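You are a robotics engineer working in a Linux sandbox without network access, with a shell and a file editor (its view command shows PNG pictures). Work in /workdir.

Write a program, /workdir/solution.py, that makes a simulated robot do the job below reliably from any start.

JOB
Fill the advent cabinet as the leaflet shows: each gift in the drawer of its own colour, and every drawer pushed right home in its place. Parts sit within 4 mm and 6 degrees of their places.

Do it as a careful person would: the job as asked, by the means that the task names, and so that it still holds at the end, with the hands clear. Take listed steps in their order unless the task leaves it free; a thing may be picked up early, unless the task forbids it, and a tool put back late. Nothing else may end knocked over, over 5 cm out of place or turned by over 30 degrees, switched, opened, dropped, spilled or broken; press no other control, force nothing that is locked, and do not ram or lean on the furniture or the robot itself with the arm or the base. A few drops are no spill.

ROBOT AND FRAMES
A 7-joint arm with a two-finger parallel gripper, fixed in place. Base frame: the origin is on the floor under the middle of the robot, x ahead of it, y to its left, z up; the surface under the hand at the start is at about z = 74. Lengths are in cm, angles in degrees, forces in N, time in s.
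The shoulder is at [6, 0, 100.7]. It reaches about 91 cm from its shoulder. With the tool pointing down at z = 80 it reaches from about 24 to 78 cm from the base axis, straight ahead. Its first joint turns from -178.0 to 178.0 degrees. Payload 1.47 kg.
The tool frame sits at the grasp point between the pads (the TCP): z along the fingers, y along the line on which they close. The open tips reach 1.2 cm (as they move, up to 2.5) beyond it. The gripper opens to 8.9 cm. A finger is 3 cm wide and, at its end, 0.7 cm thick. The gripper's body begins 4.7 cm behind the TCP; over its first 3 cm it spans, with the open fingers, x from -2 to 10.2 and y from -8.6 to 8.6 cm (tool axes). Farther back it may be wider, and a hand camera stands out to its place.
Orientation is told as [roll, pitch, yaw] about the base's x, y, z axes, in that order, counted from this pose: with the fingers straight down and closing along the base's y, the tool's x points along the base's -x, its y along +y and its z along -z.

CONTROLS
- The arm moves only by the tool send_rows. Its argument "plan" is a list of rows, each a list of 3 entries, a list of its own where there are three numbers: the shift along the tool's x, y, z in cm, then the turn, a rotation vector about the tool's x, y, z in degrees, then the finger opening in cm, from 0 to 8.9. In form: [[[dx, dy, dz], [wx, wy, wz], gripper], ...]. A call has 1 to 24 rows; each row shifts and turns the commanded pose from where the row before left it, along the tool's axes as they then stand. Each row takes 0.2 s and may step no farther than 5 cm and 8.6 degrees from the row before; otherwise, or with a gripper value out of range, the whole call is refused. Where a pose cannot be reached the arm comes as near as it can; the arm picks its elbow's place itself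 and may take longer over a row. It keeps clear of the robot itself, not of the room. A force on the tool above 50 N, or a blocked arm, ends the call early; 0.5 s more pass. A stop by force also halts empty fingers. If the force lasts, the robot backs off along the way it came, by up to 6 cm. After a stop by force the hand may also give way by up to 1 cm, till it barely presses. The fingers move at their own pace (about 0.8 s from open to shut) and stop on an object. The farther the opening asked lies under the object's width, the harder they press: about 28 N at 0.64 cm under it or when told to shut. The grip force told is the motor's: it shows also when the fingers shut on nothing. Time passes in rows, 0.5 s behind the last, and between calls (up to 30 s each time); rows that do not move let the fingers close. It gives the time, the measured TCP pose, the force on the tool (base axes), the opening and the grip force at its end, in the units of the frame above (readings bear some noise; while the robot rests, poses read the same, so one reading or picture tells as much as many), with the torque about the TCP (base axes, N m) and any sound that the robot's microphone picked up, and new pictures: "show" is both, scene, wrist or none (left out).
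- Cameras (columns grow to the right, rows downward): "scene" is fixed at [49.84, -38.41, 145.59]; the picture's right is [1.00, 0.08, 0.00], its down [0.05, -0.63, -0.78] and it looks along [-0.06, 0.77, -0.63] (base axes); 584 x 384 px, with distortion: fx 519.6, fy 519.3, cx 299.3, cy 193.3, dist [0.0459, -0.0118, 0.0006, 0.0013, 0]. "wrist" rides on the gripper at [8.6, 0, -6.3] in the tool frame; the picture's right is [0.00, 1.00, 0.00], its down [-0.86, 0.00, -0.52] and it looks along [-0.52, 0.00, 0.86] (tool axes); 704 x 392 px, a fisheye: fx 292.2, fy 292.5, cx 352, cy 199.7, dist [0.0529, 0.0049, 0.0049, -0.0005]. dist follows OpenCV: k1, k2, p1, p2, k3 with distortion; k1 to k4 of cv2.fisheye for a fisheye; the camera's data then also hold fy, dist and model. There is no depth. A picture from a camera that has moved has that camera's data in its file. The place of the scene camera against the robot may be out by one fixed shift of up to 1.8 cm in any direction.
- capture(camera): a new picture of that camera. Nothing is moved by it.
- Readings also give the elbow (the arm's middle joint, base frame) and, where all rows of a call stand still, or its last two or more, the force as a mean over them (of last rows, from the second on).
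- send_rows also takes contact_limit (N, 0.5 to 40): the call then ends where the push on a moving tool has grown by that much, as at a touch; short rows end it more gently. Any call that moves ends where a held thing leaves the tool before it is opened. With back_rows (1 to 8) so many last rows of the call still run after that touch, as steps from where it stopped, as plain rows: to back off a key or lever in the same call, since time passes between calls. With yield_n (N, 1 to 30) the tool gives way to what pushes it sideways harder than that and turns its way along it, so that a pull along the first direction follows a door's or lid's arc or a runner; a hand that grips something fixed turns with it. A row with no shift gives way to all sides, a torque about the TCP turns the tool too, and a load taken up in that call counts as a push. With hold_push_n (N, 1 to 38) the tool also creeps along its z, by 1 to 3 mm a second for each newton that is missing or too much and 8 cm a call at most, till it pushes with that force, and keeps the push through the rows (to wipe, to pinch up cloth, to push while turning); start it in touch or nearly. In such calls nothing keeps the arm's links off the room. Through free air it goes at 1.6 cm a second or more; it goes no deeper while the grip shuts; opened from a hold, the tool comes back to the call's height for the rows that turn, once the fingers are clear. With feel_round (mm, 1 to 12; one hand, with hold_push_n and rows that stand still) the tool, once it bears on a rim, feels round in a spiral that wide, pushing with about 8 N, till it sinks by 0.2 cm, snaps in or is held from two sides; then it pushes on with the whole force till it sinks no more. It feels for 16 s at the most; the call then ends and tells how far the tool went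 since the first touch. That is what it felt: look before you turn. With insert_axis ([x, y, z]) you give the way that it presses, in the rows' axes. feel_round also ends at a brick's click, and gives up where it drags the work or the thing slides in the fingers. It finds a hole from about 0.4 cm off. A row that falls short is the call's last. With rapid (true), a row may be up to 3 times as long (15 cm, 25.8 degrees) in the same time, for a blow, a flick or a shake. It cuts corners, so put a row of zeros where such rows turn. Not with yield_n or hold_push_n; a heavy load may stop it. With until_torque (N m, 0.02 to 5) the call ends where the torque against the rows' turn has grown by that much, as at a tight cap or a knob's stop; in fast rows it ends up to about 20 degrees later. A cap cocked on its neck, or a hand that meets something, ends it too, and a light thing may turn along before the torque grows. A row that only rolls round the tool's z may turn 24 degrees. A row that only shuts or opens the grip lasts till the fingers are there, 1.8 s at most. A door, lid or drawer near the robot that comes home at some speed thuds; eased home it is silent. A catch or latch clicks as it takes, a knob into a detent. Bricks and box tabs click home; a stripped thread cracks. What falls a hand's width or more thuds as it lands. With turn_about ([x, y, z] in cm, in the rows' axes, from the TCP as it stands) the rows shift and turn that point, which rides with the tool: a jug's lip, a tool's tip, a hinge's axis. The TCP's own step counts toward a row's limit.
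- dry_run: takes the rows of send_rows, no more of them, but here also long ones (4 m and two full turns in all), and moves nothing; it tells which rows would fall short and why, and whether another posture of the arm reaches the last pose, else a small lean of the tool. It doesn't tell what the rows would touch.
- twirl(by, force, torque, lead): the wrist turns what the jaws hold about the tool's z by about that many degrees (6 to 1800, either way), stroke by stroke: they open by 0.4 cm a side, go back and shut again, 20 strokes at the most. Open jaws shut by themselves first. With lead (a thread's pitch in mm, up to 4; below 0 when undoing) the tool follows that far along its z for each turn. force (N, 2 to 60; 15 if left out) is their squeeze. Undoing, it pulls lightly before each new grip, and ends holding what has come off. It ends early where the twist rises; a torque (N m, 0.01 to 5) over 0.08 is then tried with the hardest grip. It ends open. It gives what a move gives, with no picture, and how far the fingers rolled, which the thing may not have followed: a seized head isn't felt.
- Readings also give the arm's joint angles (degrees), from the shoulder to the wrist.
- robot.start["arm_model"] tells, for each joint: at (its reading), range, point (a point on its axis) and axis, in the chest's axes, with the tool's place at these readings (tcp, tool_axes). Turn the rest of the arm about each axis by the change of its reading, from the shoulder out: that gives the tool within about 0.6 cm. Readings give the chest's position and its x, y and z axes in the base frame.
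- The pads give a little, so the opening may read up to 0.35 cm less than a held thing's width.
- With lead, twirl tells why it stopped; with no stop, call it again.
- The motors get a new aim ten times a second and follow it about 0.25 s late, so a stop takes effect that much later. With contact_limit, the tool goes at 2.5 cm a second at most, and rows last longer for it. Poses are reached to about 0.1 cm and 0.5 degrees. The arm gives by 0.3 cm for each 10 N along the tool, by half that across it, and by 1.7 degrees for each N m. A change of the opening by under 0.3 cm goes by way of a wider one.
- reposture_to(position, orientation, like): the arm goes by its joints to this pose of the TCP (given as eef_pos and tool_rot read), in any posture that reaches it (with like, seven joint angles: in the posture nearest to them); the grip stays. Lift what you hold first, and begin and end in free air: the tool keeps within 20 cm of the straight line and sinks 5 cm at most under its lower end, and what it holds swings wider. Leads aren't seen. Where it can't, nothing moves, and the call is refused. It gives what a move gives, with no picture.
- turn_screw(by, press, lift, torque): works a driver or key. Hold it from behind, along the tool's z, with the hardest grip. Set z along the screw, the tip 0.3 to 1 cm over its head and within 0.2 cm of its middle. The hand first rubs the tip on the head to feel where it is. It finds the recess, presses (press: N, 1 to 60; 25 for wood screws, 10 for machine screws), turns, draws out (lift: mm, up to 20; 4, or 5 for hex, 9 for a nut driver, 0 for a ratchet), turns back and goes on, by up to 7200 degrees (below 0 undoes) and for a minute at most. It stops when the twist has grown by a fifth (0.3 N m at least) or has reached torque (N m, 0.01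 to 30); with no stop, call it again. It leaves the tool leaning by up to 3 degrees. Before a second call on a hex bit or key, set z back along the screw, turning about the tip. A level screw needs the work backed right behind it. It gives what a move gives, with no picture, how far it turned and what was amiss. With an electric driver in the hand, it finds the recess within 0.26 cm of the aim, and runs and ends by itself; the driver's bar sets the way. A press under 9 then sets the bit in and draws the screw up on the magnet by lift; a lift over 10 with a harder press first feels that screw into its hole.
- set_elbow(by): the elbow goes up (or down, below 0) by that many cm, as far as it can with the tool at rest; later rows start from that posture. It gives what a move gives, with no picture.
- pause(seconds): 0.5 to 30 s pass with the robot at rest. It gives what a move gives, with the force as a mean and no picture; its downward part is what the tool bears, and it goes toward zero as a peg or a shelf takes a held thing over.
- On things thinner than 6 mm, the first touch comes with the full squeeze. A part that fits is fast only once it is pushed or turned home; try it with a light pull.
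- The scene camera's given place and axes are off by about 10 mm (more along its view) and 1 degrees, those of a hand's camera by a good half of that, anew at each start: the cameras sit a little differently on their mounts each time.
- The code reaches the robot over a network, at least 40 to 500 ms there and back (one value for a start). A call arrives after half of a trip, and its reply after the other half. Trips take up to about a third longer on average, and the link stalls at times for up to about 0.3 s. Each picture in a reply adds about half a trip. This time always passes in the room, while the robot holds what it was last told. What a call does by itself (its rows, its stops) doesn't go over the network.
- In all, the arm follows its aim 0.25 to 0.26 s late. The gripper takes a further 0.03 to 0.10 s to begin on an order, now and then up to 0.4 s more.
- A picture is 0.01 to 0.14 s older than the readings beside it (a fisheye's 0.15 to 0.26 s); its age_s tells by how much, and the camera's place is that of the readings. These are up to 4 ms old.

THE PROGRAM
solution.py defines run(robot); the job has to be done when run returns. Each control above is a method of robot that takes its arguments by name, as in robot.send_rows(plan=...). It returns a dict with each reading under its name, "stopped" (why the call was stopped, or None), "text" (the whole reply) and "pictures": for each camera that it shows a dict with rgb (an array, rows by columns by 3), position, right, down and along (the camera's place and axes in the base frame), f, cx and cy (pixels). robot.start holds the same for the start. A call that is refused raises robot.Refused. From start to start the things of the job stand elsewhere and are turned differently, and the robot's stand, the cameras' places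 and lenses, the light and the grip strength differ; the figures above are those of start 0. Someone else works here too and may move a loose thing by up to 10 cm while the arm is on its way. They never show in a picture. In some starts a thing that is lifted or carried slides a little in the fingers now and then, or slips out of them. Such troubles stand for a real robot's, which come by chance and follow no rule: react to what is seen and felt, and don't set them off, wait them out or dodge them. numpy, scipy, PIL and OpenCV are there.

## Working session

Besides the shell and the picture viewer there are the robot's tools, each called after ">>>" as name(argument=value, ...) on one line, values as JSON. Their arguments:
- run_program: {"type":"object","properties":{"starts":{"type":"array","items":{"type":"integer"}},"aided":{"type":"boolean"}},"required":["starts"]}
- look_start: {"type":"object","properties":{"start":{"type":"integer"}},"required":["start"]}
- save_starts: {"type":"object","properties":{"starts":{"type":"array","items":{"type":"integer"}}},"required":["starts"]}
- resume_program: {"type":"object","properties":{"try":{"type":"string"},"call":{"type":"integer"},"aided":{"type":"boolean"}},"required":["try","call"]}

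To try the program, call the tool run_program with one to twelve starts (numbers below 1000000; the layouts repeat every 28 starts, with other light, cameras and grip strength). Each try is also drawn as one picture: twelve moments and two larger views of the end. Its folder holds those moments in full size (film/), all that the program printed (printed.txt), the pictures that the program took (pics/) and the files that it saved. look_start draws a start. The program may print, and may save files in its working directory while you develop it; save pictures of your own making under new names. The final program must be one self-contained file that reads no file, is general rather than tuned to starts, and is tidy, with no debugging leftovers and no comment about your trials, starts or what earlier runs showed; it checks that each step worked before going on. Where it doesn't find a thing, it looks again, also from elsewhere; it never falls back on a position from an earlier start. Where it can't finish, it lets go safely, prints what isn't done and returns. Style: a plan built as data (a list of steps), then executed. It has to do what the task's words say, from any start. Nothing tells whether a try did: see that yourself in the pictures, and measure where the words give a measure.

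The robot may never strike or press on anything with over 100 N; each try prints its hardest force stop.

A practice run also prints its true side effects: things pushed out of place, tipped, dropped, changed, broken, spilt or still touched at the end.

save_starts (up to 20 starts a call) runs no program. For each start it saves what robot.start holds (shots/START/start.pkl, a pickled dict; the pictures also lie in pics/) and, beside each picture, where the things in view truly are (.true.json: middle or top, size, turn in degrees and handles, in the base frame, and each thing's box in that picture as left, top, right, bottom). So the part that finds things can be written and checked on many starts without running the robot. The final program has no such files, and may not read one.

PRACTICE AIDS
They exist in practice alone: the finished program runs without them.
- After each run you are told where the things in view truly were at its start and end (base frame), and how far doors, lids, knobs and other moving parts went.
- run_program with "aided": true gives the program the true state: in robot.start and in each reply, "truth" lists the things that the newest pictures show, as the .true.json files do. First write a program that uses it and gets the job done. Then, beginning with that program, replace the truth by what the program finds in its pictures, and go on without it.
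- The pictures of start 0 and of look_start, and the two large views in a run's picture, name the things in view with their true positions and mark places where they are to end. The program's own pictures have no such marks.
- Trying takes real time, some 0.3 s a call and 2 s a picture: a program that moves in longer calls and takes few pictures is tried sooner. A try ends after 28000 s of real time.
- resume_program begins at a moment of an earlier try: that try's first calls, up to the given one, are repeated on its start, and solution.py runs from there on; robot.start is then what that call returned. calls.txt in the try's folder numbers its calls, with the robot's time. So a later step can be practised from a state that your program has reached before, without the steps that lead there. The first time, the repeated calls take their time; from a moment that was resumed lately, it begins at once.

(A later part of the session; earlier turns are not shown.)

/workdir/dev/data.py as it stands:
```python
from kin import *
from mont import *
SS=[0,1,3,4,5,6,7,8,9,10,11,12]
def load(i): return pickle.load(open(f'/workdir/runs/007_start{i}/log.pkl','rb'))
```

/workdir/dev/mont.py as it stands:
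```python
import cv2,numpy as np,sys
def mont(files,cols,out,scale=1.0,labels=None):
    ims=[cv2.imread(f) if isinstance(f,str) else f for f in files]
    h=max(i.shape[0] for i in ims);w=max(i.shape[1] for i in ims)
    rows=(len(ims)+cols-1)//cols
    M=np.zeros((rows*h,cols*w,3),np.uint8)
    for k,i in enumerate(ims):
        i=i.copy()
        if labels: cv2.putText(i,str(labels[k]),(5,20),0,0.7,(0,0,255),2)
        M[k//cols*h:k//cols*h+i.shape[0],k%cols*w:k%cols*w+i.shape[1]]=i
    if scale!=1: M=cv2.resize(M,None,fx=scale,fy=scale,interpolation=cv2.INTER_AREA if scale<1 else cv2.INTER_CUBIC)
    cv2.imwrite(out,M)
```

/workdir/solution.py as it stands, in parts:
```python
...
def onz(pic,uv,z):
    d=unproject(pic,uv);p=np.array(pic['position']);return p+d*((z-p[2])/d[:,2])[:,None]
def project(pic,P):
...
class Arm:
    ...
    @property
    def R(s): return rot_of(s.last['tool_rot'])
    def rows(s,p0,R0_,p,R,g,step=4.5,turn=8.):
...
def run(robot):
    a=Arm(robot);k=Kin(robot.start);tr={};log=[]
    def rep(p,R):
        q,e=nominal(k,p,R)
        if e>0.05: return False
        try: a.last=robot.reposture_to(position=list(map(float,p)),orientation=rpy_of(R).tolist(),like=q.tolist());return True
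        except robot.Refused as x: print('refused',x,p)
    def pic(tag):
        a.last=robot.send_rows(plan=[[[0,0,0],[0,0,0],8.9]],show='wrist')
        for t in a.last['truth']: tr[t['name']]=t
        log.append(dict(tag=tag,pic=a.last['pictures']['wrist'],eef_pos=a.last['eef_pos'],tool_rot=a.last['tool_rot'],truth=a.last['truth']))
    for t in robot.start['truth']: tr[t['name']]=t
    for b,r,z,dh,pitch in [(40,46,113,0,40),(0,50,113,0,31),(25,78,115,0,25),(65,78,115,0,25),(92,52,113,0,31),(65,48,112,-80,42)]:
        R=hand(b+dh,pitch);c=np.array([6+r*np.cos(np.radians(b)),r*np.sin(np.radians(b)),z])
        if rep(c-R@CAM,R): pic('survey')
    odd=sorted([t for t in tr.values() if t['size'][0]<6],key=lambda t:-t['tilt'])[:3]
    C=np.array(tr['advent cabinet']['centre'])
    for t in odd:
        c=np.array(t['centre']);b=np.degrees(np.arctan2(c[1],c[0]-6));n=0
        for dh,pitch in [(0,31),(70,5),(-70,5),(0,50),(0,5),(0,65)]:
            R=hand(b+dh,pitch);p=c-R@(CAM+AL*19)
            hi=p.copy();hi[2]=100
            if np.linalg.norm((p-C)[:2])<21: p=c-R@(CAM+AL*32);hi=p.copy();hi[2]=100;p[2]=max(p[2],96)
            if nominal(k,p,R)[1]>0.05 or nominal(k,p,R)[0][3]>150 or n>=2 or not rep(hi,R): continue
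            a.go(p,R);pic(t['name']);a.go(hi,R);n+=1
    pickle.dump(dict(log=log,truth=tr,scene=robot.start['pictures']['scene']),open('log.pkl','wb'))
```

View /workdir/dev/t.png

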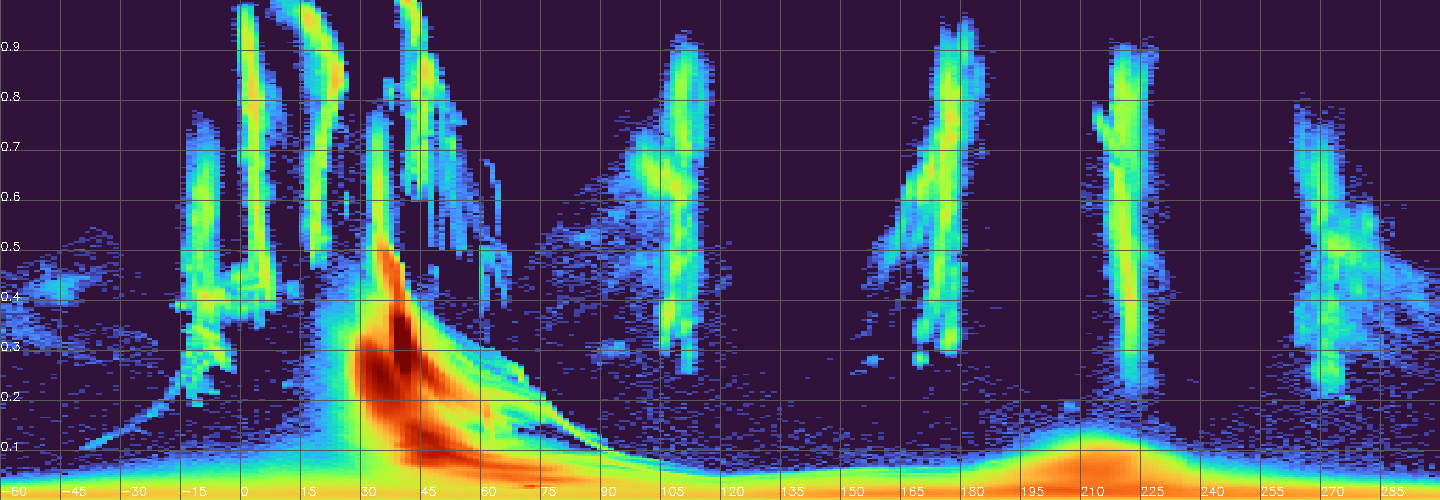

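```bash
mkdir -p /workdir/src; cd /workdir
cat > src/a_geometry.py <<'E'
"""Fill the advent cabinet: each gift into the drawer of its colour, each drawer home in its cell.

Lengths are in cm and angles in degrees. Poses are 4 x 4 matrices in the base frame.
"""
import itertools
from dataclasses import dataclass

import cv2
import numpy as np
from scipy.spatial import ConvexHull
from scipy.spatial.transform import Rotation

# ---------------------------------------------------------------- poses

X, Y, Z = np.eye(3)
inverse = np.linalg.inv


def unit(v):
    return v / (np.linalg.norm(v, axis=-1, keepdims=True) + 1e-12)


def turn(axis, angle):
    """The rotation matrix about a unit axis."""
    x, y, z = axis
    k = np.array([[0, -z, y], [z, 0, -x], [-y, x, 0]])
    a = np.radians(angle)
    return np.eye(3) + np.sin(a) * k + (1 - np.cos(a)) * k @ k


def rotvec(R):
    return Rotation.from_matrix(R).as_rotvec(degrees=True)


def from_rotvec(w):
    return turn(unit(np.asarray(w, float)), np.linalg.norm(w))


def align(a, b):
    """The least rotation that takes the unit vector a to b."""
    return turn(unit(np.cross(a, b)), angle_between(a, b))


def angle_between(a, b):
    return np.degrees(np.arccos(np.clip(a @ b, -1, 1)))


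def heading(v):
    return np.degrees(np.arctan2(v[1], v[0]))


def wrap(angle):
    return (angle + 180) % 360 - 180


def pose(t=(0, 0, 0), R=np.eye(3)):
    T = np.eye(4)
    T[:3, :3], T[:3, 3] = R, t
    return T


def apply(T, points):
    return np.asarray(points, float) @ T[:3, :3].T + T[:3, 3]


def shifted(T, by):
    return pose(T[:3, 3] + by, T[:3, :3])


def apart(A, B):
    """The distance and the angle between two poses."""
    return np.linalg.norm(A[:3, 3] - B[:3, 3]), np.linalg.norm(rotvec(A[:3, :3].T @ B[:3, :3]))


# ---------------------------------------------------------------- shapes

class Solid:
    """A convex body. A painted one has the colour of the part that it belongs to."""

    def __init__(self, corners, painted=False):
        self.corners, self.painted = np.array(corners, float), painted
        planes = ConvexHull(self.corners).equations
        self.planes = planes[np.unique(planes.round(4) + 0.0, axis=0, return_index=True)[1]]

    def distance(self, points):
        """At most the distance of points from the body; below zero inside."""
        return (points @ self.planes[:, :3].T + self.planes[:, 3]).max(-1)

    def entry(self, origin, points):
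        """The fraction of the way from origin to each point at which the ray enters; inf if never."""
        slope = (points - origin) @ self.planes[:, :3].T + 1e-12
        at = -(self.planes[:, :3] @ origin + self.planes[:, 3]) / slope
        enter = np.where(slope < 0, at, -np.inf).max(1)
        leave = np.where(slope > 0, at, np.inf).min(1)
        return np.where((enter < leave) & (leave > 0), enter, np.inf)

    def edges(self, spacing):
        """Points along the edges, as rows of: place, direction, the normals of the two faces."""
        on = np.abs(self.corners @ self.planes[:, :3].T + self.planes[:, 3]) < 1e-4
        rows = []
        for i, j in itertools.combinations(range(len(self.planes)), 2):
            ends = self.corners[on[:, i] & on[:, j]]
            if len(ends) == 2:
                along = ends[1] - ends[0]
                n = max(1, round(np.linalg.norm(along) / spacing))
                rows += [[ends[0] + along * (k + 0.5) / n, unit(along), self.planes[i, :3], self.planes[j, :3]]
                         for k in range(n)]
        return np.array(rows)


def box(x, y, z, painted=False):
    return Solid(list(itertools.product(x, y, z)), painted)


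def cylinder(diameter, span, painted=False, axis=Z, centre=(0, 0, 0)):
    ring = [turn(Z, a) @ X * diameter * 0.505 for a in np.arange(0, 360, 22.5)]
    return Solid([align(Z, axis) @ (p + Z * h) + centre for p in ring for h in span], painted)


class Shape:
    """Solids joined into one body, with points on those edges that can show in a picture."""

    def __init__(self, solids, spacing):
        self.solids = solids
        self.painted = any(s.painted for s in solids)
        self.corners = np.vstack([s.corners for s in solids])
        self.hull = Solid(self.corners)
        self.radius = np.linalg.norm(self.corners, axis=1).max()
        edges, painted = [], []
        for solid in solids:
            e = solid.edges(spacing)
            buried = np.zeros(len(e), bool)
            for side in (e[:, 2] - e[:, 3], e[:, 3] - e[:, 2]):
                buried |= self.distance(e[:, 0] + 0.02 * unit(side)) < 0
            edges.append(e[~buried])
            painted += [solid.painted] * (~buried).sum()
        self.edges, self.edge_painted = np.vstack(edges), np.array(painted)

    def distance(self, points):
        return np.min([s.distance(points) for s in self.solids], axis=0)

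    def entries(self, origin, points):
        return np.array([s.entry(origin, points) for s in self.solids])


E
cat > src/b_kit.py <<'E'
# ---------------------------------------------------------------- the kit and its surroundings

TABLE_Z = 74.0
BOARD_SIZE = (60.0, 28.0, 0.9)
BOARD_Z = TABLE_Z + BOARD_SIZE[2]

# A drawer's origin is the middle of its box; its knob points along -y.
DRAWER_SIZE = np.array([4.8, 5.6, 3.6])
DRAWER_WALL = 0.3
KNOB_LENGTH, KNOB_DIAMETER, KNOB_Z = 1.8, 1.3, -0.7

# The cabinet's origin is under the middle of its front; y points into the cells.
CELL_PITCH = (5.4, 4.2)
CELL_DEPTH = 5.8
PANEL = 0.3
PLINTH = (23.4, 7.9, 2.5)
GABLE_THICKNESS, GABLE_TOP = 0.5, 17.1
BODY_HALF_WIDTH = 2 * CELL_PITCH[0] + PANEL / 2
BODY_TOP = PLINTH[2] + 2 * CELL_PITCH[1] + PANEL
BODY_DEPTH = CELL_DEPTH + PANEL


def both(half):
    return -half, half


def drawer_shape():
    w, d, h = DRAWER_SIZE / 2
    t = DRAWER_WALL
    return Shape([box((-w, t - w), both(d), both(h), True), box((w - t, w), both(d), both(h), True),
                  box(both(w), (-d, t - d), both(h), True), box(both(w), (d - t, d), (-h, h - 0.2), True),
                  box(both(w), both(d), (-h, t - h), True),
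                  cylinder(0.8, (d, d + 0.6), axis=-Y, centre=Z * KNOB_Z),
                  cylinder(KNOB_DIAMETER, (d + 0.6, d + KNOB_LENGTH), axis=-Y, centre=Z * KNOB_Z)], 0.6)


def cabinet_shape():
    w, top, foot = BODY_HALF_WIDTH, BODY_TOP, PLINTH[2]
    solids = [box(both(PLINTH[0] / 2), (0, PLINTH[1]), (0, foot)),
              box(both(w), (CELL_DEPTH, BODY_DEPTH), (foot, top))]
    solids += [box(np.add(both(PANEL / 2), i * CELL_PITCH[0]), (0, BODY_DEPTH), (foot, top)) for i in range(-2, 3)]
    solids += [box(both(w), (0, BODY_DEPTH), np.add((0, PANEL), foot + i * CELL_PITCH[1])) for i in range(3)]
    outline = [(-w, top), (w, top), (-w, top + 1), (w, top + 1), (0, GABLE_TOP)]
    solids.append(Solid([(x, y, z) for x, z in outline for y in (BODY_DEPTH - GABLE_THICKNESS, BODY_DEPTH)]))
    return Shape(solids, 1.0)


DRAWER = drawer_shape()
CABINET = cabinet_shape()
BOARD = Shape([box(both(BOARD_SIZE[0] / 2), both(BOARD_SIZE[1] / 2), (0, BOARD_SIZE[2]))], 2.0)
REEL = Shape([cylinder(2.6, (0.7, 0.9), True), cylinder(2.2, both(0.7), True), cylinder(2.6, (-0.9, -0.7), True)], 0.4)
POT = Shape([cylinder(2.5, (-0.4, 1.0), True), cylinder(2.4, (-1.0, -0.4))], 0.4)
CUBE = Shape([box(both(1.2), both(1.2), (-0.3, 0.9), True), box(both(1.15), both(1.15), (-0.9, -0.3))], 0.35)
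PARCEL = Shape([box(both(1.25), both(1.1), both(0.9), True)], 0.35)

# The leaflet's steps in their order: colour, gift, column from the left, row from the bottom.
LEAFLET_STEPS = [("red", REEL, 0, 1), ("green", CUBE, 1, 1), ("yellow", POT, 2, 1), ("blue", PARCEL, 3, 1),
                 ("pink", CUBE, 0, 0), ("teal", POT, 1, 0), ("orange", PARCEL, 2, 0), ("purple", REEL, 3, 0)]

# Hue from, hue to and least saturation, after white balance.
PAINTS = {"red": (-3, 11, 0.40), "orange": (11, 29, 0.48), "yellow": (39, 68, 0.52), "green": (80, 135, 0.28),
          "teal": (150, 195, 0.27), "blue": (205, 242, 0.25), "purple": (250, 312, 0.2), "pink": (-35, 1, 0.17)}


@dataclass(eq=False)
class Thing:
    name: str
    shape: Shape
    colour: str = None
    pose: np.ndarray = None

    @property
    def place(self):
        return self.pose[:3, 3]

    def at(self, T):
        return Thing(self.name, self.shape, self.colour, T)


E
cat > src/c_vision.py <<'E'
# ---------------------------------------------------------------- pictures

def ramp(value, start, width):
    return np.clip((value - start) / width + 0.5, 0, 1)


def lookup(layer, pixels):
    """A picture layer's values at an array of pixel places; zero outside."""
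    flat = pixels.reshape(-1, 2).astype(np.float32)
    rows = -(-len(flat) // 1000)
    grid = np.resize(flat, (rows, min(len(flat), 1000), 2))
    values = cv2.remap(layer, grid, None, cv2.INTER_LINEAR).reshape(-1, *layer.shape[2:])
    return values[:len(flat)].reshape(pixels.shape[:-1] + layer.shape[2:])


class Camera:
    """What is learnt about the hand camera: how it really sits on its mount, and its colour cast."""

    def __init__(self):
        self.error = np.eye(4)
        self.gain = None

    def balance(self, rgb):
        """Take the dark board in the middle of a picture for neutral grey."""
        middle = rgb[40:270, 100:-100].reshape(-1, 3).astype(float)
        value = middle.max(1)
        dark = middle[(value > 25) & (value < 100) & (middle.min(1) > 0.72 * value)]
        self.gain = dark.mean() / dark.mean(0) if len(dark) > 500 else np.ones(3)


class View:
    """A picture of the hand's fisheye camera, with the hand's pose and opening."""

    def __init__(self, picture, camera, tool, opening):
        self.camera, self.tool, self.opening = camera, tool, opening
        axes = np.array([picture["right"], picture["down"], picture["along"]]).T
        self.given = pose(picture["position"], Rotation.from_matrix(axes).as_matrix())
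        self.focal = np.array([picture["f"], picture["fy"]])
        self.centre = np.array([picture["cx"], picture["cy"]])
        self.dist = np.array(picture["dist"])
        if camera.gain is None:
            camera.balance(picture["rgb"])
        self.rgb = (picture["rgb"] * camera.gain / 255).astype(np.float32)
        self.hsv = cv2.cvtColor(cv2.GaussianBlur(self.rgb, (0, 0), 0.7), cv2.COLOR_RGB2HSV)
        self.paints = {}
        self.clear = self.unobstructed()

    @property
    def pose(self):
        return self.given @ self.camera.error

    def project(self, points):
        T = self.pose
        local = (points - T[:3, 3]) @ T[:3, :3]
        off = np.hypot(local[..., 0], local[..., 1]) + 1e-9
        angle = np.arctan2(off, local[..., 2])
        bent = angle * (1 + np.polyval([*self.dist[::-1], 0], np.minimum(angle, 1.6) ** 2))
        return local[..., :2] * (bent / off)[..., None] * self.focal + self.centre

    def unobstructed(self):
        """The mask of the lens's circle without the fingers."""
        mask = np.zeros(self.rgb.shape[:2], np.uint8)
        cv2.circle(mask, tuple(self.centre.astype(int).tolist()), int(self.focal[0] * 1.15), 1, -1)
        for solid in finger_solids(self.opening):
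            outline = self.project(apply(self.tool, np.vstack([solid.corners, solid.edges(1.0)[:, 0]])))
            cv2.fillConvexPoly(mask, cv2.convexHull(outline.astype(np.int32)), 0)
        return cv2.erode(mask, np.ones((7, 7)), borderValue=0).astype(np.float32)

    def paint(self, colour):
        """How well each pixel has this colour, from 0 to 1."""
        if colour not in self.paints:
            low, high, least = PAINTS[colour]
            hue, saturation, value = cv2.split(self.hsv)
            off = np.abs(wrap(hue - (low + high) / 2))
            self.paints[colour] = (ramp(-off, (low - high) / 2, 4) * ramp(saturation, least, 0.1)
                                   * ramp(saturation * value, 0.05, 0.04))
        return self.paints[colour]


# ---------------------------------------------------------------- fitting shapes to edges

def hidden(origin, points, things):
    """Which points are behind one of the things."""
    behind = np.zeros(len(points), bool)
    if len(points):
        middle = points.mean(0)
        spread = np.linalg.norm(points - middle, axis=1).max()
        for other in things:
            reach = np.clip((other.place - origin) @ unit(middle - origin), 0, np.linalg.norm(middle - origin))
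            if np.linalg.norm(origin + unit(middle - origin) * reach - other.place) < other.shape.radius + spread:
                back = inverse(other.pose)
                behind |= other.shape.entries(apply(back, origin), apply(back, points)).min(0) < 0.995
    return behind


def visible_edges(thing, view, others, painted):
    """Edge points that the view should show: place, direction, and a one pixel step across the edge.

    Of a painted part only the outline counts, and the step points outward.
    """
    shape, eye = thing.shape, view.pose[:3, 3]
    origin = apply(inverse(thing.pose), eye)
    point, along, first, second = shape.edges[shape.edge_painted == painted].transpose(1, 0, 2)
    ray = point - origin
    facing = ((ray * first).sum(1) < 0).astype(int) + ((ray * second).sum(1) < 0)
    across = unit(np.cross(ray, along))
    across *= np.sign((across * (first + second)).sum(1) + 1e-9)[:, None]
    keep = (facing == 1 if shape.painted else facing > 0) & (np.abs((unit(ray) * along).sum(1)) < 0.97)
    point, along, across, ray = point[keep], along[keep], across[keep], ray[keep]
    keep = shape.entries(origin, point + 0.03 * unit(first + second)[keep]).min(0) > 0.997
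    if shape.painted:
        alike = [s.painted == painted for s in shape.solids]
        keep &= np.isinf(shape.entries(origin, point + 0.04 * across)[alike].min(0))
    step = across * np.linalg.norm(ray, axis=1, keepdims=True) / view.focal[0]
    R = thing.pose[:3, :3]
    point, along, step = apply(thing.pose, point[keep]), along[keep] @ R.T, step[keep] @ R.T
    if len(point):
        keep = (lookup(view.clear, view.project(point)) > 0.9) & ~hidden(eye, point, others)
        point, along, step = point[keep], along[keep], step[keep]
    return point, along, step


def find_edges(thing, view, others, reach, painted):
    """Search across the expected edges. Gives the points, their steps, the offsets found and their weights."""
    point, along, step = visible_edges(thing, view, others, painted)
    if not len(point):
        return point, step, np.zeros(0), np.zeros(0)
    pixel = view.project(point)
    across = view.project(point + step) - pixel
    beside = 1.5 * unit(view.project(point + 0.05 * along) - pixel)
    offsets = np.arange(-reach - 2.5, reach + 2.6, 0.5)
    lines = pixel[:, None] + across[:, None] * offsets[:, None]
    lines = np.array([lines + k * beside[:, None] for k in (-1, 0, 1)])
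    rgb = lookup(view.rgb, lines).mean(0)
    slope = np.linalg.norm(rgb[:, 2:] - rgb[:, :-2], axis=2)
    before, here, after = slope[:, 3:-5], slope[:, 4:-4], slope[:, 5:-3]
    level = rgb.mean(2)[:, 5:-5] + 0.15
    weight = (here >= before) * (here > after) * np.clip(here / level / 0.08 - 0.15, 0, 1)
    if painted:
        strength = lookup(view.paint(thing.colour), lines).mean(0) * np.ptp(rgb, axis=2)
        inside, outside = strength[:, :-10], strength[:, 10:]
        weight = weight * np.clip((inside - outside) / (inside + outside + 0.02), 0, 1) ** 2
    offsets = offsets[5:-5]
    rows = np.arange(len(point))
    best = (weight * here ** 0.3 * np.exp(-(offsets / reach) ** 2)).argmax(1)
    a, b, c = before[rows, best], here[rows, best], after[rows, best]
    found = offsets[best] + np.clip(0.25 * (c - a) / (2 * b - a - c + 1e-9), -0.5, 0.5)
    return point, step, found, weight[rows, best]


ANY_WAY = np.eye(6)
FLAT = ANY_WAY[:, [0, 1, 5]]


def moved(T, twist):
    """The pose shifted by twist[:3] and turned about its origin by twist[3:] (radians)."""
    return pose(T[:3, 3] + twist[:3], from_rotvec(np.degrees(twist[3:])) @ T[:3, :3])


def fit(things, views, others, reaches, freedoms=None, camera=None):
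    """Move things till their edges lie on those in the views; with a camera, correct its mount too.

    A thing's freedom is a matrix whose columns are the twists that it may make.
    """
    freedoms = freedoms or [ANY_WAY] * len(things)
    starts = np.cumsum([0] + [f.shape[1] for f in freedoms])
    size = starts[-1] + (6 if camera else 0)
    damping = [np.diag(f.T @ np.diag([1, 1, 1, 10, 10, 10]) @ f) for f in freedoms]
    damping = np.diag(np.concatenate(damping + ([[3, 3, 3, 1e4, 1e4, 1e4]] if camera else [])))
    for reach in reaches:
        blocks, offsets, weights = [], [], []
        for (i, thing), view in itertools.product(enumerate(things), views):
            rest = [t for t in (*things, *others) if t.name != thing.name]
            point, step, found, weight = find_edges(thing, view, rest, reach, thing.shape.painted)
            pull = step / (step ** 2).sum(1, keepdims=True)
            block = np.zeros((len(point), size))
            block[:, starts[i]:starts[i + 1]] = np.hstack([pull, np.cross(point - thing.place, pull)]) @ freedoms[i]
            if camera:
                R, eye = view.pose[:3, :3], view.pose[:3, 3]
                block[:, -6:] = -np.hstack([pull @ R, np.cross(point - eye, pull) @ R])
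            blocks.append(block)
            offsets.append(found)
            weights.append(weight)
        A, b, weight = np.vstack(blocks), np.concatenate(offsets), np.concatenate(weights)
        change = np.zeros(size)
        for scale in np.maximum(0.7, reach * np.array([1, 0.5, 0.25, 0.25])):
            w = weight / (1 + ((A @ change - b) / scale) ** 2)
            change = np.linalg.solve(A.T @ (A * w[:, None]) + damping, A.T @ (w * b))
        for i, thing in enumerate(things):
            thing.pose = moved(thing.pose, freedoms[i] @ change[starts[i]:starts[i + 1]])
        if camera:
            camera.error = camera.error @ moved(np.eye(4), change[-6:])


def edge_support(thing, views, others, painted=None, tolerance=1.2):
    """The share of a thing's expected edges that the views show in their place."""
    painted = thing.shape.painted if painted is None else painted
    rest = [t for t in others if t.name != thing.name]
    shown = []
    for view in views:
        _, _, found, weight = find_edges(thing, view, rest, 2.5, painted)
        shown.append(np.sqrt(weight) * np.exp(-0.5 * (found / tolerance) ** 2))
    shown = np.concatenate(shown)
    return shown.sum() / (len(shown) + 5)


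E
cat > src/b2_hand.py <<'E'
# ---------------------------------------------------------------- the hand's shape

WIDE_OPEN = 8.9
FINGER_HALF_WIDTH = 1.5
CAMERA_PLACE = np.array([8.6, 0, -6.3])
CAMERA_AXIS = np.array([-0.517, 0, 0.856])


def tip_reach(opening):
    """How far the fingertips stand beyond the TCP: they swing on 5.5 cm links."""
    return np.sqrt(5.5 ** 2 - (opening / 2 - 0.9) ** 2) - 3.0


def finger_solids(opening):
    tip, pad, w = tip_reach(opening), opening / 2, FINGER_HALF_WIDTH
    blade = [(pad, tip), (pad + 0.7, tip), (pad, tip - 4.2), (pad + 1.2, tip - 4.2)]
    joint = [(pad + 0.2, tip - 4.2), (pad + 1.6, tip - 3.8), (pad + 3.4, tip - 5.4), (pad + 3.4, tip - 7), (pad, tip - 7)]
    return [Solid([(x, side * y, z) for x in both(half) for y, z in outline])
            for side in (-1, 1) for outline, half in ((blade, w), (joint, w + 0.3))]


E
cat > dev/lib.py <<'E'
import glob,pickle,sys,time
exec(''.join(open(f).read() for f in sorted(glob.glob('/workdir/src/*.py'),key=lambda f:f.replace('_','!'))))
from mont import mont
R0=np.diag([-1.,1.,-1.])
def toolof(r): return pose(r['eef_pos'],Rotation.from_euler('xyz',r['tool_rot'],degrees=True).as_matrix()@R0)
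SS=[0,1,3,4,5,6,7,8,9,10,11,12]
def load(i):
    d=pickle.load(open(f'/workdir/runs/007_start{i}/log.pkl','rb'));cam=Camera()
    V=[View(l['pic'],cam,toolof(l),8.9) for l in d['log']]
    return cam,V,d['truth'],[l['tag'] for l in d['log']]
def load2(run='005'):
    L=pickle.load(open(f'/workdir/runs/{run}_start2/log.pkl','rb'));cam=Camera()
    return cam,[View(l['pictures']['wrist'],cam,toolof(l),l['opening']) for l in L],{t['name']:t for l in L for t in l['truth']}
def true_thing(t):
    n=t['name'];R=turn(Z,t['yaw']);c=np.array(t['centre'])
    if 'drawer' in n: return Thing(n,DRAWER,n.split()[0],pose(c+R@Y*KNOB_LENGTH/2,R))
    if n=='advent cabinet': return Thing(n,CABINET,None,pose(c+R@[0,-3.95,-8.55],R))
    if 'board' in n: return Thing(n,BOARD,None,pose([c[0],c[1],74],R))
    for k,s in dict(reel=REEL,pot=POT,cube=CUBE,parcel=PARCEL).items():
        if k in n: return Thing(n,s,n.split()[0],pose(c,R))
def overlay(view,things,centre=None,r=None,sc=2,others=(),pts=None):
    im=np.clip(view.rgb[:,:,::-1]*255,0,255).astype(np.uint8);im[(view.clear<0.5)]//=2
    x0=y0=0
    if centre is not None:
        u=view.project(np.array(centre,float));rx,ry=r if isinstance(r,tuple) else (r,r);x0,y0=int(u[0]-rx),int(u[1]-ry)
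        im=cv2.warpAffine(im,np.array([[1.,0,-x0],[0,1,-y0]]),(2*rx,2*ry))
    im=cv2.resize(im,None,fx=sc,fy=sc,interpolation=cv2.INTER_CUBIC)
    def dot(P,col):
        for u in view.project(P): cv2.circle(im,(int((u[0]-x0+.5)*sc),int((u[1]-y0+.5)*sc)),1,col,-1)
    for t in things:
        for painted in (True,False):
            if (t.shape.edge_painted==painted).any(): dot(visible_edges(t,view,[o for o in others if o.name!=t.name],painted)[0],(255,255,255) if painted else (255,0,0))
    if pts is not None: dot(pts,(0,0,255))
    return im
np.set_printoptions(precision=2,suppress=True,linewidth=160)
E
cd dev; cat > fit2.py <<'E'
from lib import *
cam,V,T=load2()
V=[V[i] for i in [0,1,2,3,4,5,6,11,12,13,14,16,17,18,19,20,21,22]]
D=[true_thing(t) for n,t in T.items() if 'drawer' in n and t['tilt']==0];D0=[d.pose.copy() for d in D]
for d in D:d.pose[2,3]=76.7
cab=true_thing(T['advent cabinet'])
t0=time.time()
fit(D,V[:15],[cab],[12,8,5,3,2,2],[FLAT]*len(D),cam);print(time.time()-t0)
print(cam.error[:3,3],rotvec(cam.error[:3,:3]))
for d,p in zip(D,D0):print(d.name,(inverse(p)@d.pose)[:3,3],rotvec((inverse(p)@d.pose)[:3,:3]),edge_support(d,V,D+[cab]).round(2))
pickle.dump(cam.error,open('cal2.pkl','wb'))
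g=[d for d in D if 'green' in d.name][0]
ims=[overlay(V[i],[g],g.place,80,4) for i in (9,11,12)]
mont(ims,3,'t.png')
E
python3 fit2.py
```

```text
5.486581325531006
[ 0.67 -0.32  1.2 ] [-0.15  0.07  0.45]
red drawer [ 0.08 -0.13  0.  ] [ 0.   0.  -0.3] 0.83
green drawer [-0.12  0.04  0.  ] [0.   0.   0.36] 0.79
blue drawer [-0.12 -0.02  0.  ] [ 0.    0.   -1.03] 0.66
pink drawer [-0.08  0.18  0.  ] [0.   0.   0.86] 0.72
teal drawer [ 0.11 -0.12  0.  ] [ 0.    0.   -0.11] 0.64
orange drawer [-0.14 -0.13  0.  ] [0.   0.   0.25] 0.79
purple drawer [-0.15  0.04  0.  ] [0.   0.   0.28] 0.73
```

View /workdir/dev/t.png

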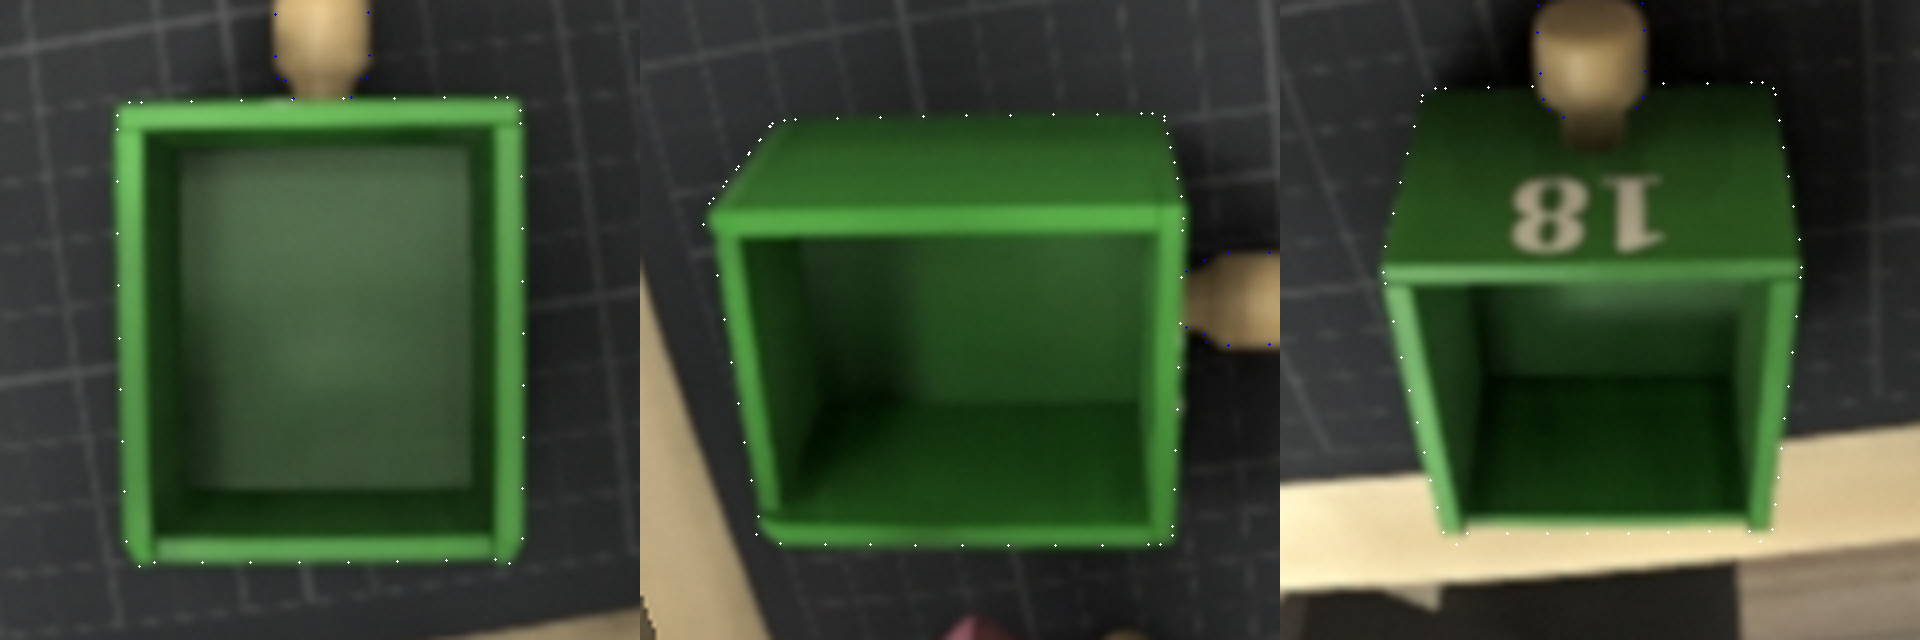

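```bash
cd /workdir/dev; cat > fit3.py <<'E'
from lib import *
cam,V,T=load2();cam.error=pickle.load(open('cal2.pkl','rb'))
cab=true_thing(T['advent cabinet']);b=Thing('board',BOARD,None,pose([33.6,43.5,74],turn(Z,-45)))
ims=[overlay(V[6],[cab],apply(cab.pose,[0,1,10]),(170,125),2.8),overlay(V[4],[cab],apply(cab.pose,[3,3,10]),(170,125),2.8),overlay(V[19],[cab],apply(cab.pose,[0,-1,1]),(170,125),2.8)]
v=V[21];P=np.vstack([apply(v.tool,s.edges(0.3)[:,0]) for s in finger_solids(v.opening)])
v.clear[:]=1
ims.append(overlay(v,[],apply(v.tool,[0,0,3]),(170,125),2.8,pts=P))
mont(ims,2,'t.png')
E
python3 fit3.py
```

```text
(no output)
```

View /workdir/dev/t.png

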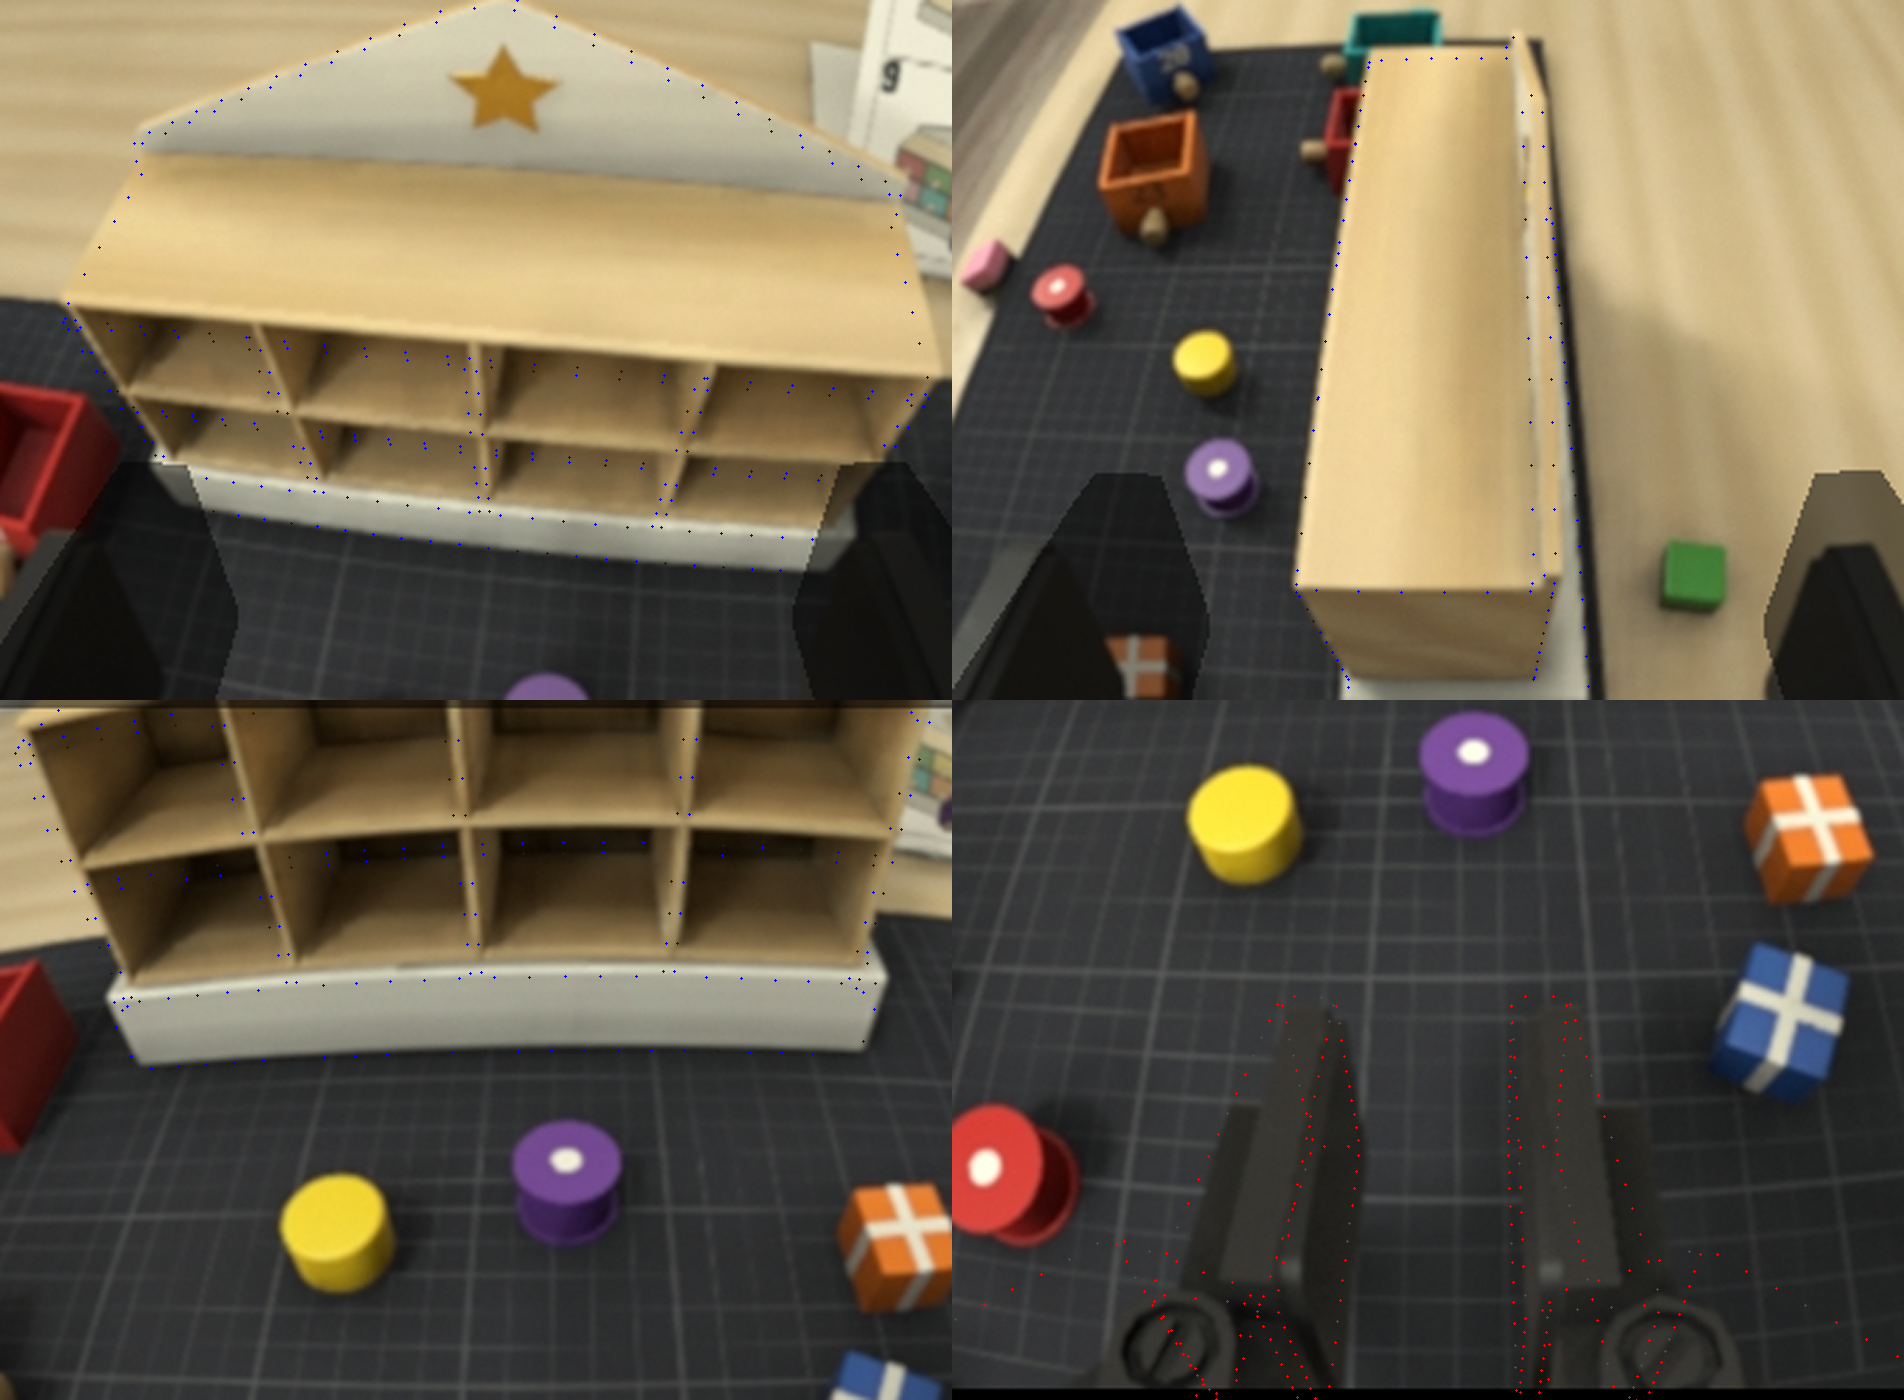

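```bash
cd /workdir/dev; cat > dims.py <<'E'
from lib import *
from scipy.spatial import cKDTree
def mk_cab(p):
    px,pz,panel,pl,f0,depth,pd,pw,gt,ge,gtop,y0,side,topt=p
    w=2*px-panel/2+side;top=f0+2*pz-panel+topt
    S=[box(both(pw/2),(y0,y0+pd),(0,pl)),box(both(w),(depth-0.4,depth),(pl,top))]
    S+=[box(np.add(both(panel/2),i*px),(0,depth),(pl,top)) for i in (-1,0,1)]
    S+=[box((w-side,w),(0,depth),(pl,top)),box((-w,side-w),(0,depth),(pl,top))]
    S+=[box(both(w),(0,depth),z) for z in ((pl-1e-2,f0),(f0+pz-panel,f0+pz),(top-topt,top))]
    o=[(-w,top),(w,top),(-w,ge),(w,ge),(0,gtop)]
    S.append(Solid([(x,y,z) for x,z in o for y in (depth-gt,depth)]));return Shape(S,1.03)
def mk_dr(p):
    w,d,h=np.array(p[:3])/2;t=.3;cx,cy,low,cz=p[3:7]
    side=lambda s:Solid([(s*x,y,z) for x,y in [(w-t,-d),(w,-d),(w,d-cy),(w-cx,d),(w-t,d)] for z in (-h,h)],True)
    return Shape([side(1),side(-1),box(both(w),(-d,t-d),both(h),True),box(both(w-cx),(d-t,d),(-h,h-low),True),box(both(w-t),both(d),(-h,t-h),True)]+DRAWER.solids[-2:],0.61)
def mk_bd(p): return Shape([box(both(p[0]/2),both(p[1]/2),(0,.9))],2.03)
MK=dict(cab=mk_cab,dr=mk_dr,bd=mk_bd)
P=dict(cab=np.array([5.33,4.25,0.3,2.75,3.05,6.2,7.9,23.4,.5,12.7,17.1,-0.05,.35,.35]),dr=np.array([4.8,5.6,3.6,.15,.3,.25,0]),bd=np.array([60.,28.]))
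import os
if os.path.exists('P.pkl'):P=pickle.load(open('P.pkl','rb'))
def scene(cam,V,T,board):
    th=[]
    for n,t in T.items():
        if t['tilt']==0 and ('drawer' in n or n=='advent cabinet'):
            x=true_thing(t);x.kind='dr' if 'drawer' in n else 'cab';x.p0=x.pose.copy()
            x.pose[2,3]=74.9 if x.kind=='cab' else (76.7 if t['centre'][2]>76.3 else 75.8);th.append(x)
    if board is not None: b=Thing('board',BOARD,None,pose(board[:2]+[74],turn(Z,board[2])));b.kind='bd';b.p0=b.pose.copy();th.append(b)
    return cam,V,th
if __name__=='__main__':
  cam,V,T=load2();cam.error=pickle.load(open('cal2.pkl','rb'))
  SC=[scene(cam,[V[i] for i in [0,1,2,3,4,5,6,11,12,13,14,16,17,18,19]],T,[33.6,43.5,-45])]
  for i in (0,4,9,12): SC.append(scene(*load(i)[:3],None))
  for cam,V,th in SC:
    D=[t for t in th if t.kind=='dr'];fit(D,V[:8],[t for t in th if t.kind=='cab'],[12,8,5,3],[FLAT]*len(D),cam)
    for v in V:v.clear=v.unobstructed()
  off={};n=0
  for k in P:off[k]=n;n+=len(P[k])
  for reach in eval(sys.argv[1]):
    sh={k:MK[k](P[k]) for k in P};dP={}
    for k in P:
        d=[]
        for j in range(len(P[k])):
            q=P[k].copy();q[j]+=1e-3;e=MK[k](q).edges[:,0];dd,ix=cKDTree(e).query(sh[k].edges[:,0]);d.append((e[ix]-sh[k].edges[:,0])/1e-3*(dd<0.01)[:,None])
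        dP[k]=(cKDTree(sh[k].edges[:,0]),np.array(d))
    rows=[];N=n;idx=[]
    for cam,V,th in SC: idx.append(N);N+=6+3*len(th)
    A=[];b=[];W=[]
    for (cam,V,th),i0 in zip(SC,idx):
        for t in th:t.shape=sh[t.kind]
        for i,t in enumerate(th):
            for v in V:
                pt,st,f,w=find_edges(t,v,[o for o in th if o is not t],reach,t.shape.painted)
                if not len(pt):continue
                pull=st/(st**2).sum(1,keepdims=True);B=np.zeros((len(pt),N));R,eye=v.pose[:3,:3],v.pose[:3,3]
                B[:,i0:i0+6]=-np.hstack([pull@R,np.cross(pt-eye,pull)@R]);B[:,i0+6+3*i:i0+9+3*i]=np.hstack([pull,np.cross(pt-t.place,pull)])@FLAT
                ix=dP[t.kind][0].query(apply(inverse(t.pose),pt))[1];B[:,off[t.kind]:off[t.kind]+len(P[t.kind])]=np.einsum('jnk,nk->nj',dP[t.kind][1][:,ix],pull@t.pose[:3,:3])
                A.append(B);b.append(f);W.append(w)
    A=np.vstack(A);b=np.concatenate(b);W=np.concatenate(W);c=np.zeros(N)
    for s in np.maximum(.5,reach*np.array([1,.5,.25,.25])):
        w=W/(1+((A@c-b)/s)**2);c=np.linalg.solve(A.T@(A*w[:,None])+np.eye(N)*50,A.T@(w*b))
    for k in P:P[k]=P[k]+c[off[k]:off[k]+len(P[k])]
    for (cam,V,th),i0 in zip(SC,idx):
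        cam.error=cam.error@moved(np.eye(4),c[i0:i0+6])
        for i,t in enumerate(th):t.pose=moved(t.pose,FLAT@c[i0+6+3*i:i0+9+3*i])
    print(reach,np.median(np.abs(b[W>.3])).round(2),P['cab'],P['dr'],P['bd'])
  for cam,V,th in SC:
    d=np.array([t.place-t.p0[:3,3] for t in th if t.kind=='dr']);print('cam',cam.error[:3,3],rotvec(cam.error[:3,:3]),'dr',d.mean(0),d.std(0),'cab',[((inverse(t.p0)@t.pose)[:2,3],rotvec((inverse(t.p0)@t.pose)[:3,:3])[2].round(2)) for t in th if t.kind!='dr'])
  pickle.dump(P,open('P.pkl','wb'));cam,V,th=SC[0];pickle.dump(cam.error,open('cal2.pkl','wb'))
  cab=[t for t in th if t.kind=='cab'][0];cab.shape=mk_cab(P['cab'])
  mont([overlay(V[6],[cab],apply(cab.pose,[0,1,10]),(170,125),2.8),overlay(V[14],[cab],apply(cab.pose,[0,-1,2]),(170,125),2.8)],2,'t.png')
E
time python3 dims.py "[5,4,3,3,2,2,2]"
```

```text
5 0.55 [ 5.34  4.41  0.15  2.93  3.1   6.14  7.79 23.36  0.33 12.56 17.01 -0.08  0.32  0.06] [4.8  5.55 3.53 0.11 0.37 0.27 0.  ] [60.57 28.8 ]
4 0.37 [ 5.36  4.31  0.08  2.95  3.18  6.1   7.78 23.36  0.31 12.53 17.   -0.12  0.23  0.09] [4.8  5.56 3.54 0.11 0.41 0.27 0.  ] [60.74 28.95]
3 0.33 [ 5.39  4.27  0.04  2.95  3.21  6.09  7.79 23.35  0.34 12.56 17.04 -0.14  0.16  0.12] [4.81 5.56 3.55 0.11 0.41 0.26 0.  ] [60.74 28.97]
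3 0.31 [ 5.39  4.25  0.02  2.95  3.21  6.09  7.79 23.35  0.36 12.59 17.05 -0.15  0.13  0.13] [4.8  5.56 3.55 0.11 0.41 0.26 0.  ] [60.72 28.98]
2 0.3 [ 5.39  4.24  0.01  2.96  3.21  6.09  7.8  23.35  0.39 12.64 17.08 -0.16  0.13  0.13] [4.8  5.56 3.56 0.11 0.4  0.26 0.  ] [60.69 28.98]
2 0.29 [ 5.39  4.24  0.01  2.96  3.22  6.09  7.8  23.36  0.4  12.65 17.09 -0.16  0.13  0.14] [4.8  5.56 3.56 0.11 0.4  0.26 0.  ] [60.68 28.98]
2 0.28 [ 5.39  4.24  0.01  2.96  3.22  6.09  7.8  23.36  0.4  12.65 17.09 -0.16  0.13  0.14] [4.8  5.56 3.56 0.11 0.41 0.25 0.  ] [60.68 28.98]
cam [ 0.65 -0.3   1.2 ] [-0.14  0.08  0.47] dr [ 0.03 -0.17  0.  ] [0.03 0.04 0.  ] cab [(array([0.18, 0.13]), np.float64(0.08)), (array([-0.36,  0.26]), np.float64(0.04))]
cam [-0.61 -0.64  0.88] [-0.7   0.44 -0.01] dr [-0.07  0.14  0.  ] [0.02 0.03 0.  ] cab [(array([0.15, 0.16]), np.float64(-0.28))]
cam [ 0.29 -0.35  0.43] [-0.19 -0.26  0.78] dr [ 0.03 -0.15  0.  ] [0.05 0.03 0.  ] cab [(array([0.07, 0.06]), np.float64(-0.32))]
cam [-0.09 -0.02 -0.31] [-0.9   0.04 -0.17] dr [0.05 0.12 0.  ] [0.04 0.05 0.  ] cab [(array([-0.05,  0.32]), np.float64(0.03))]
cam [ 0.56 -0.41  1.22] [-0.16  0.53 -0.04] dr [ 0.04 -0.04  0.  ] [0.03 0.03 0.  ] cab [(array([0.06, 0.23]), np.float64(0.03))]
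real	0m48.688s
user	0m50.155s
sys	0m2.107s
```

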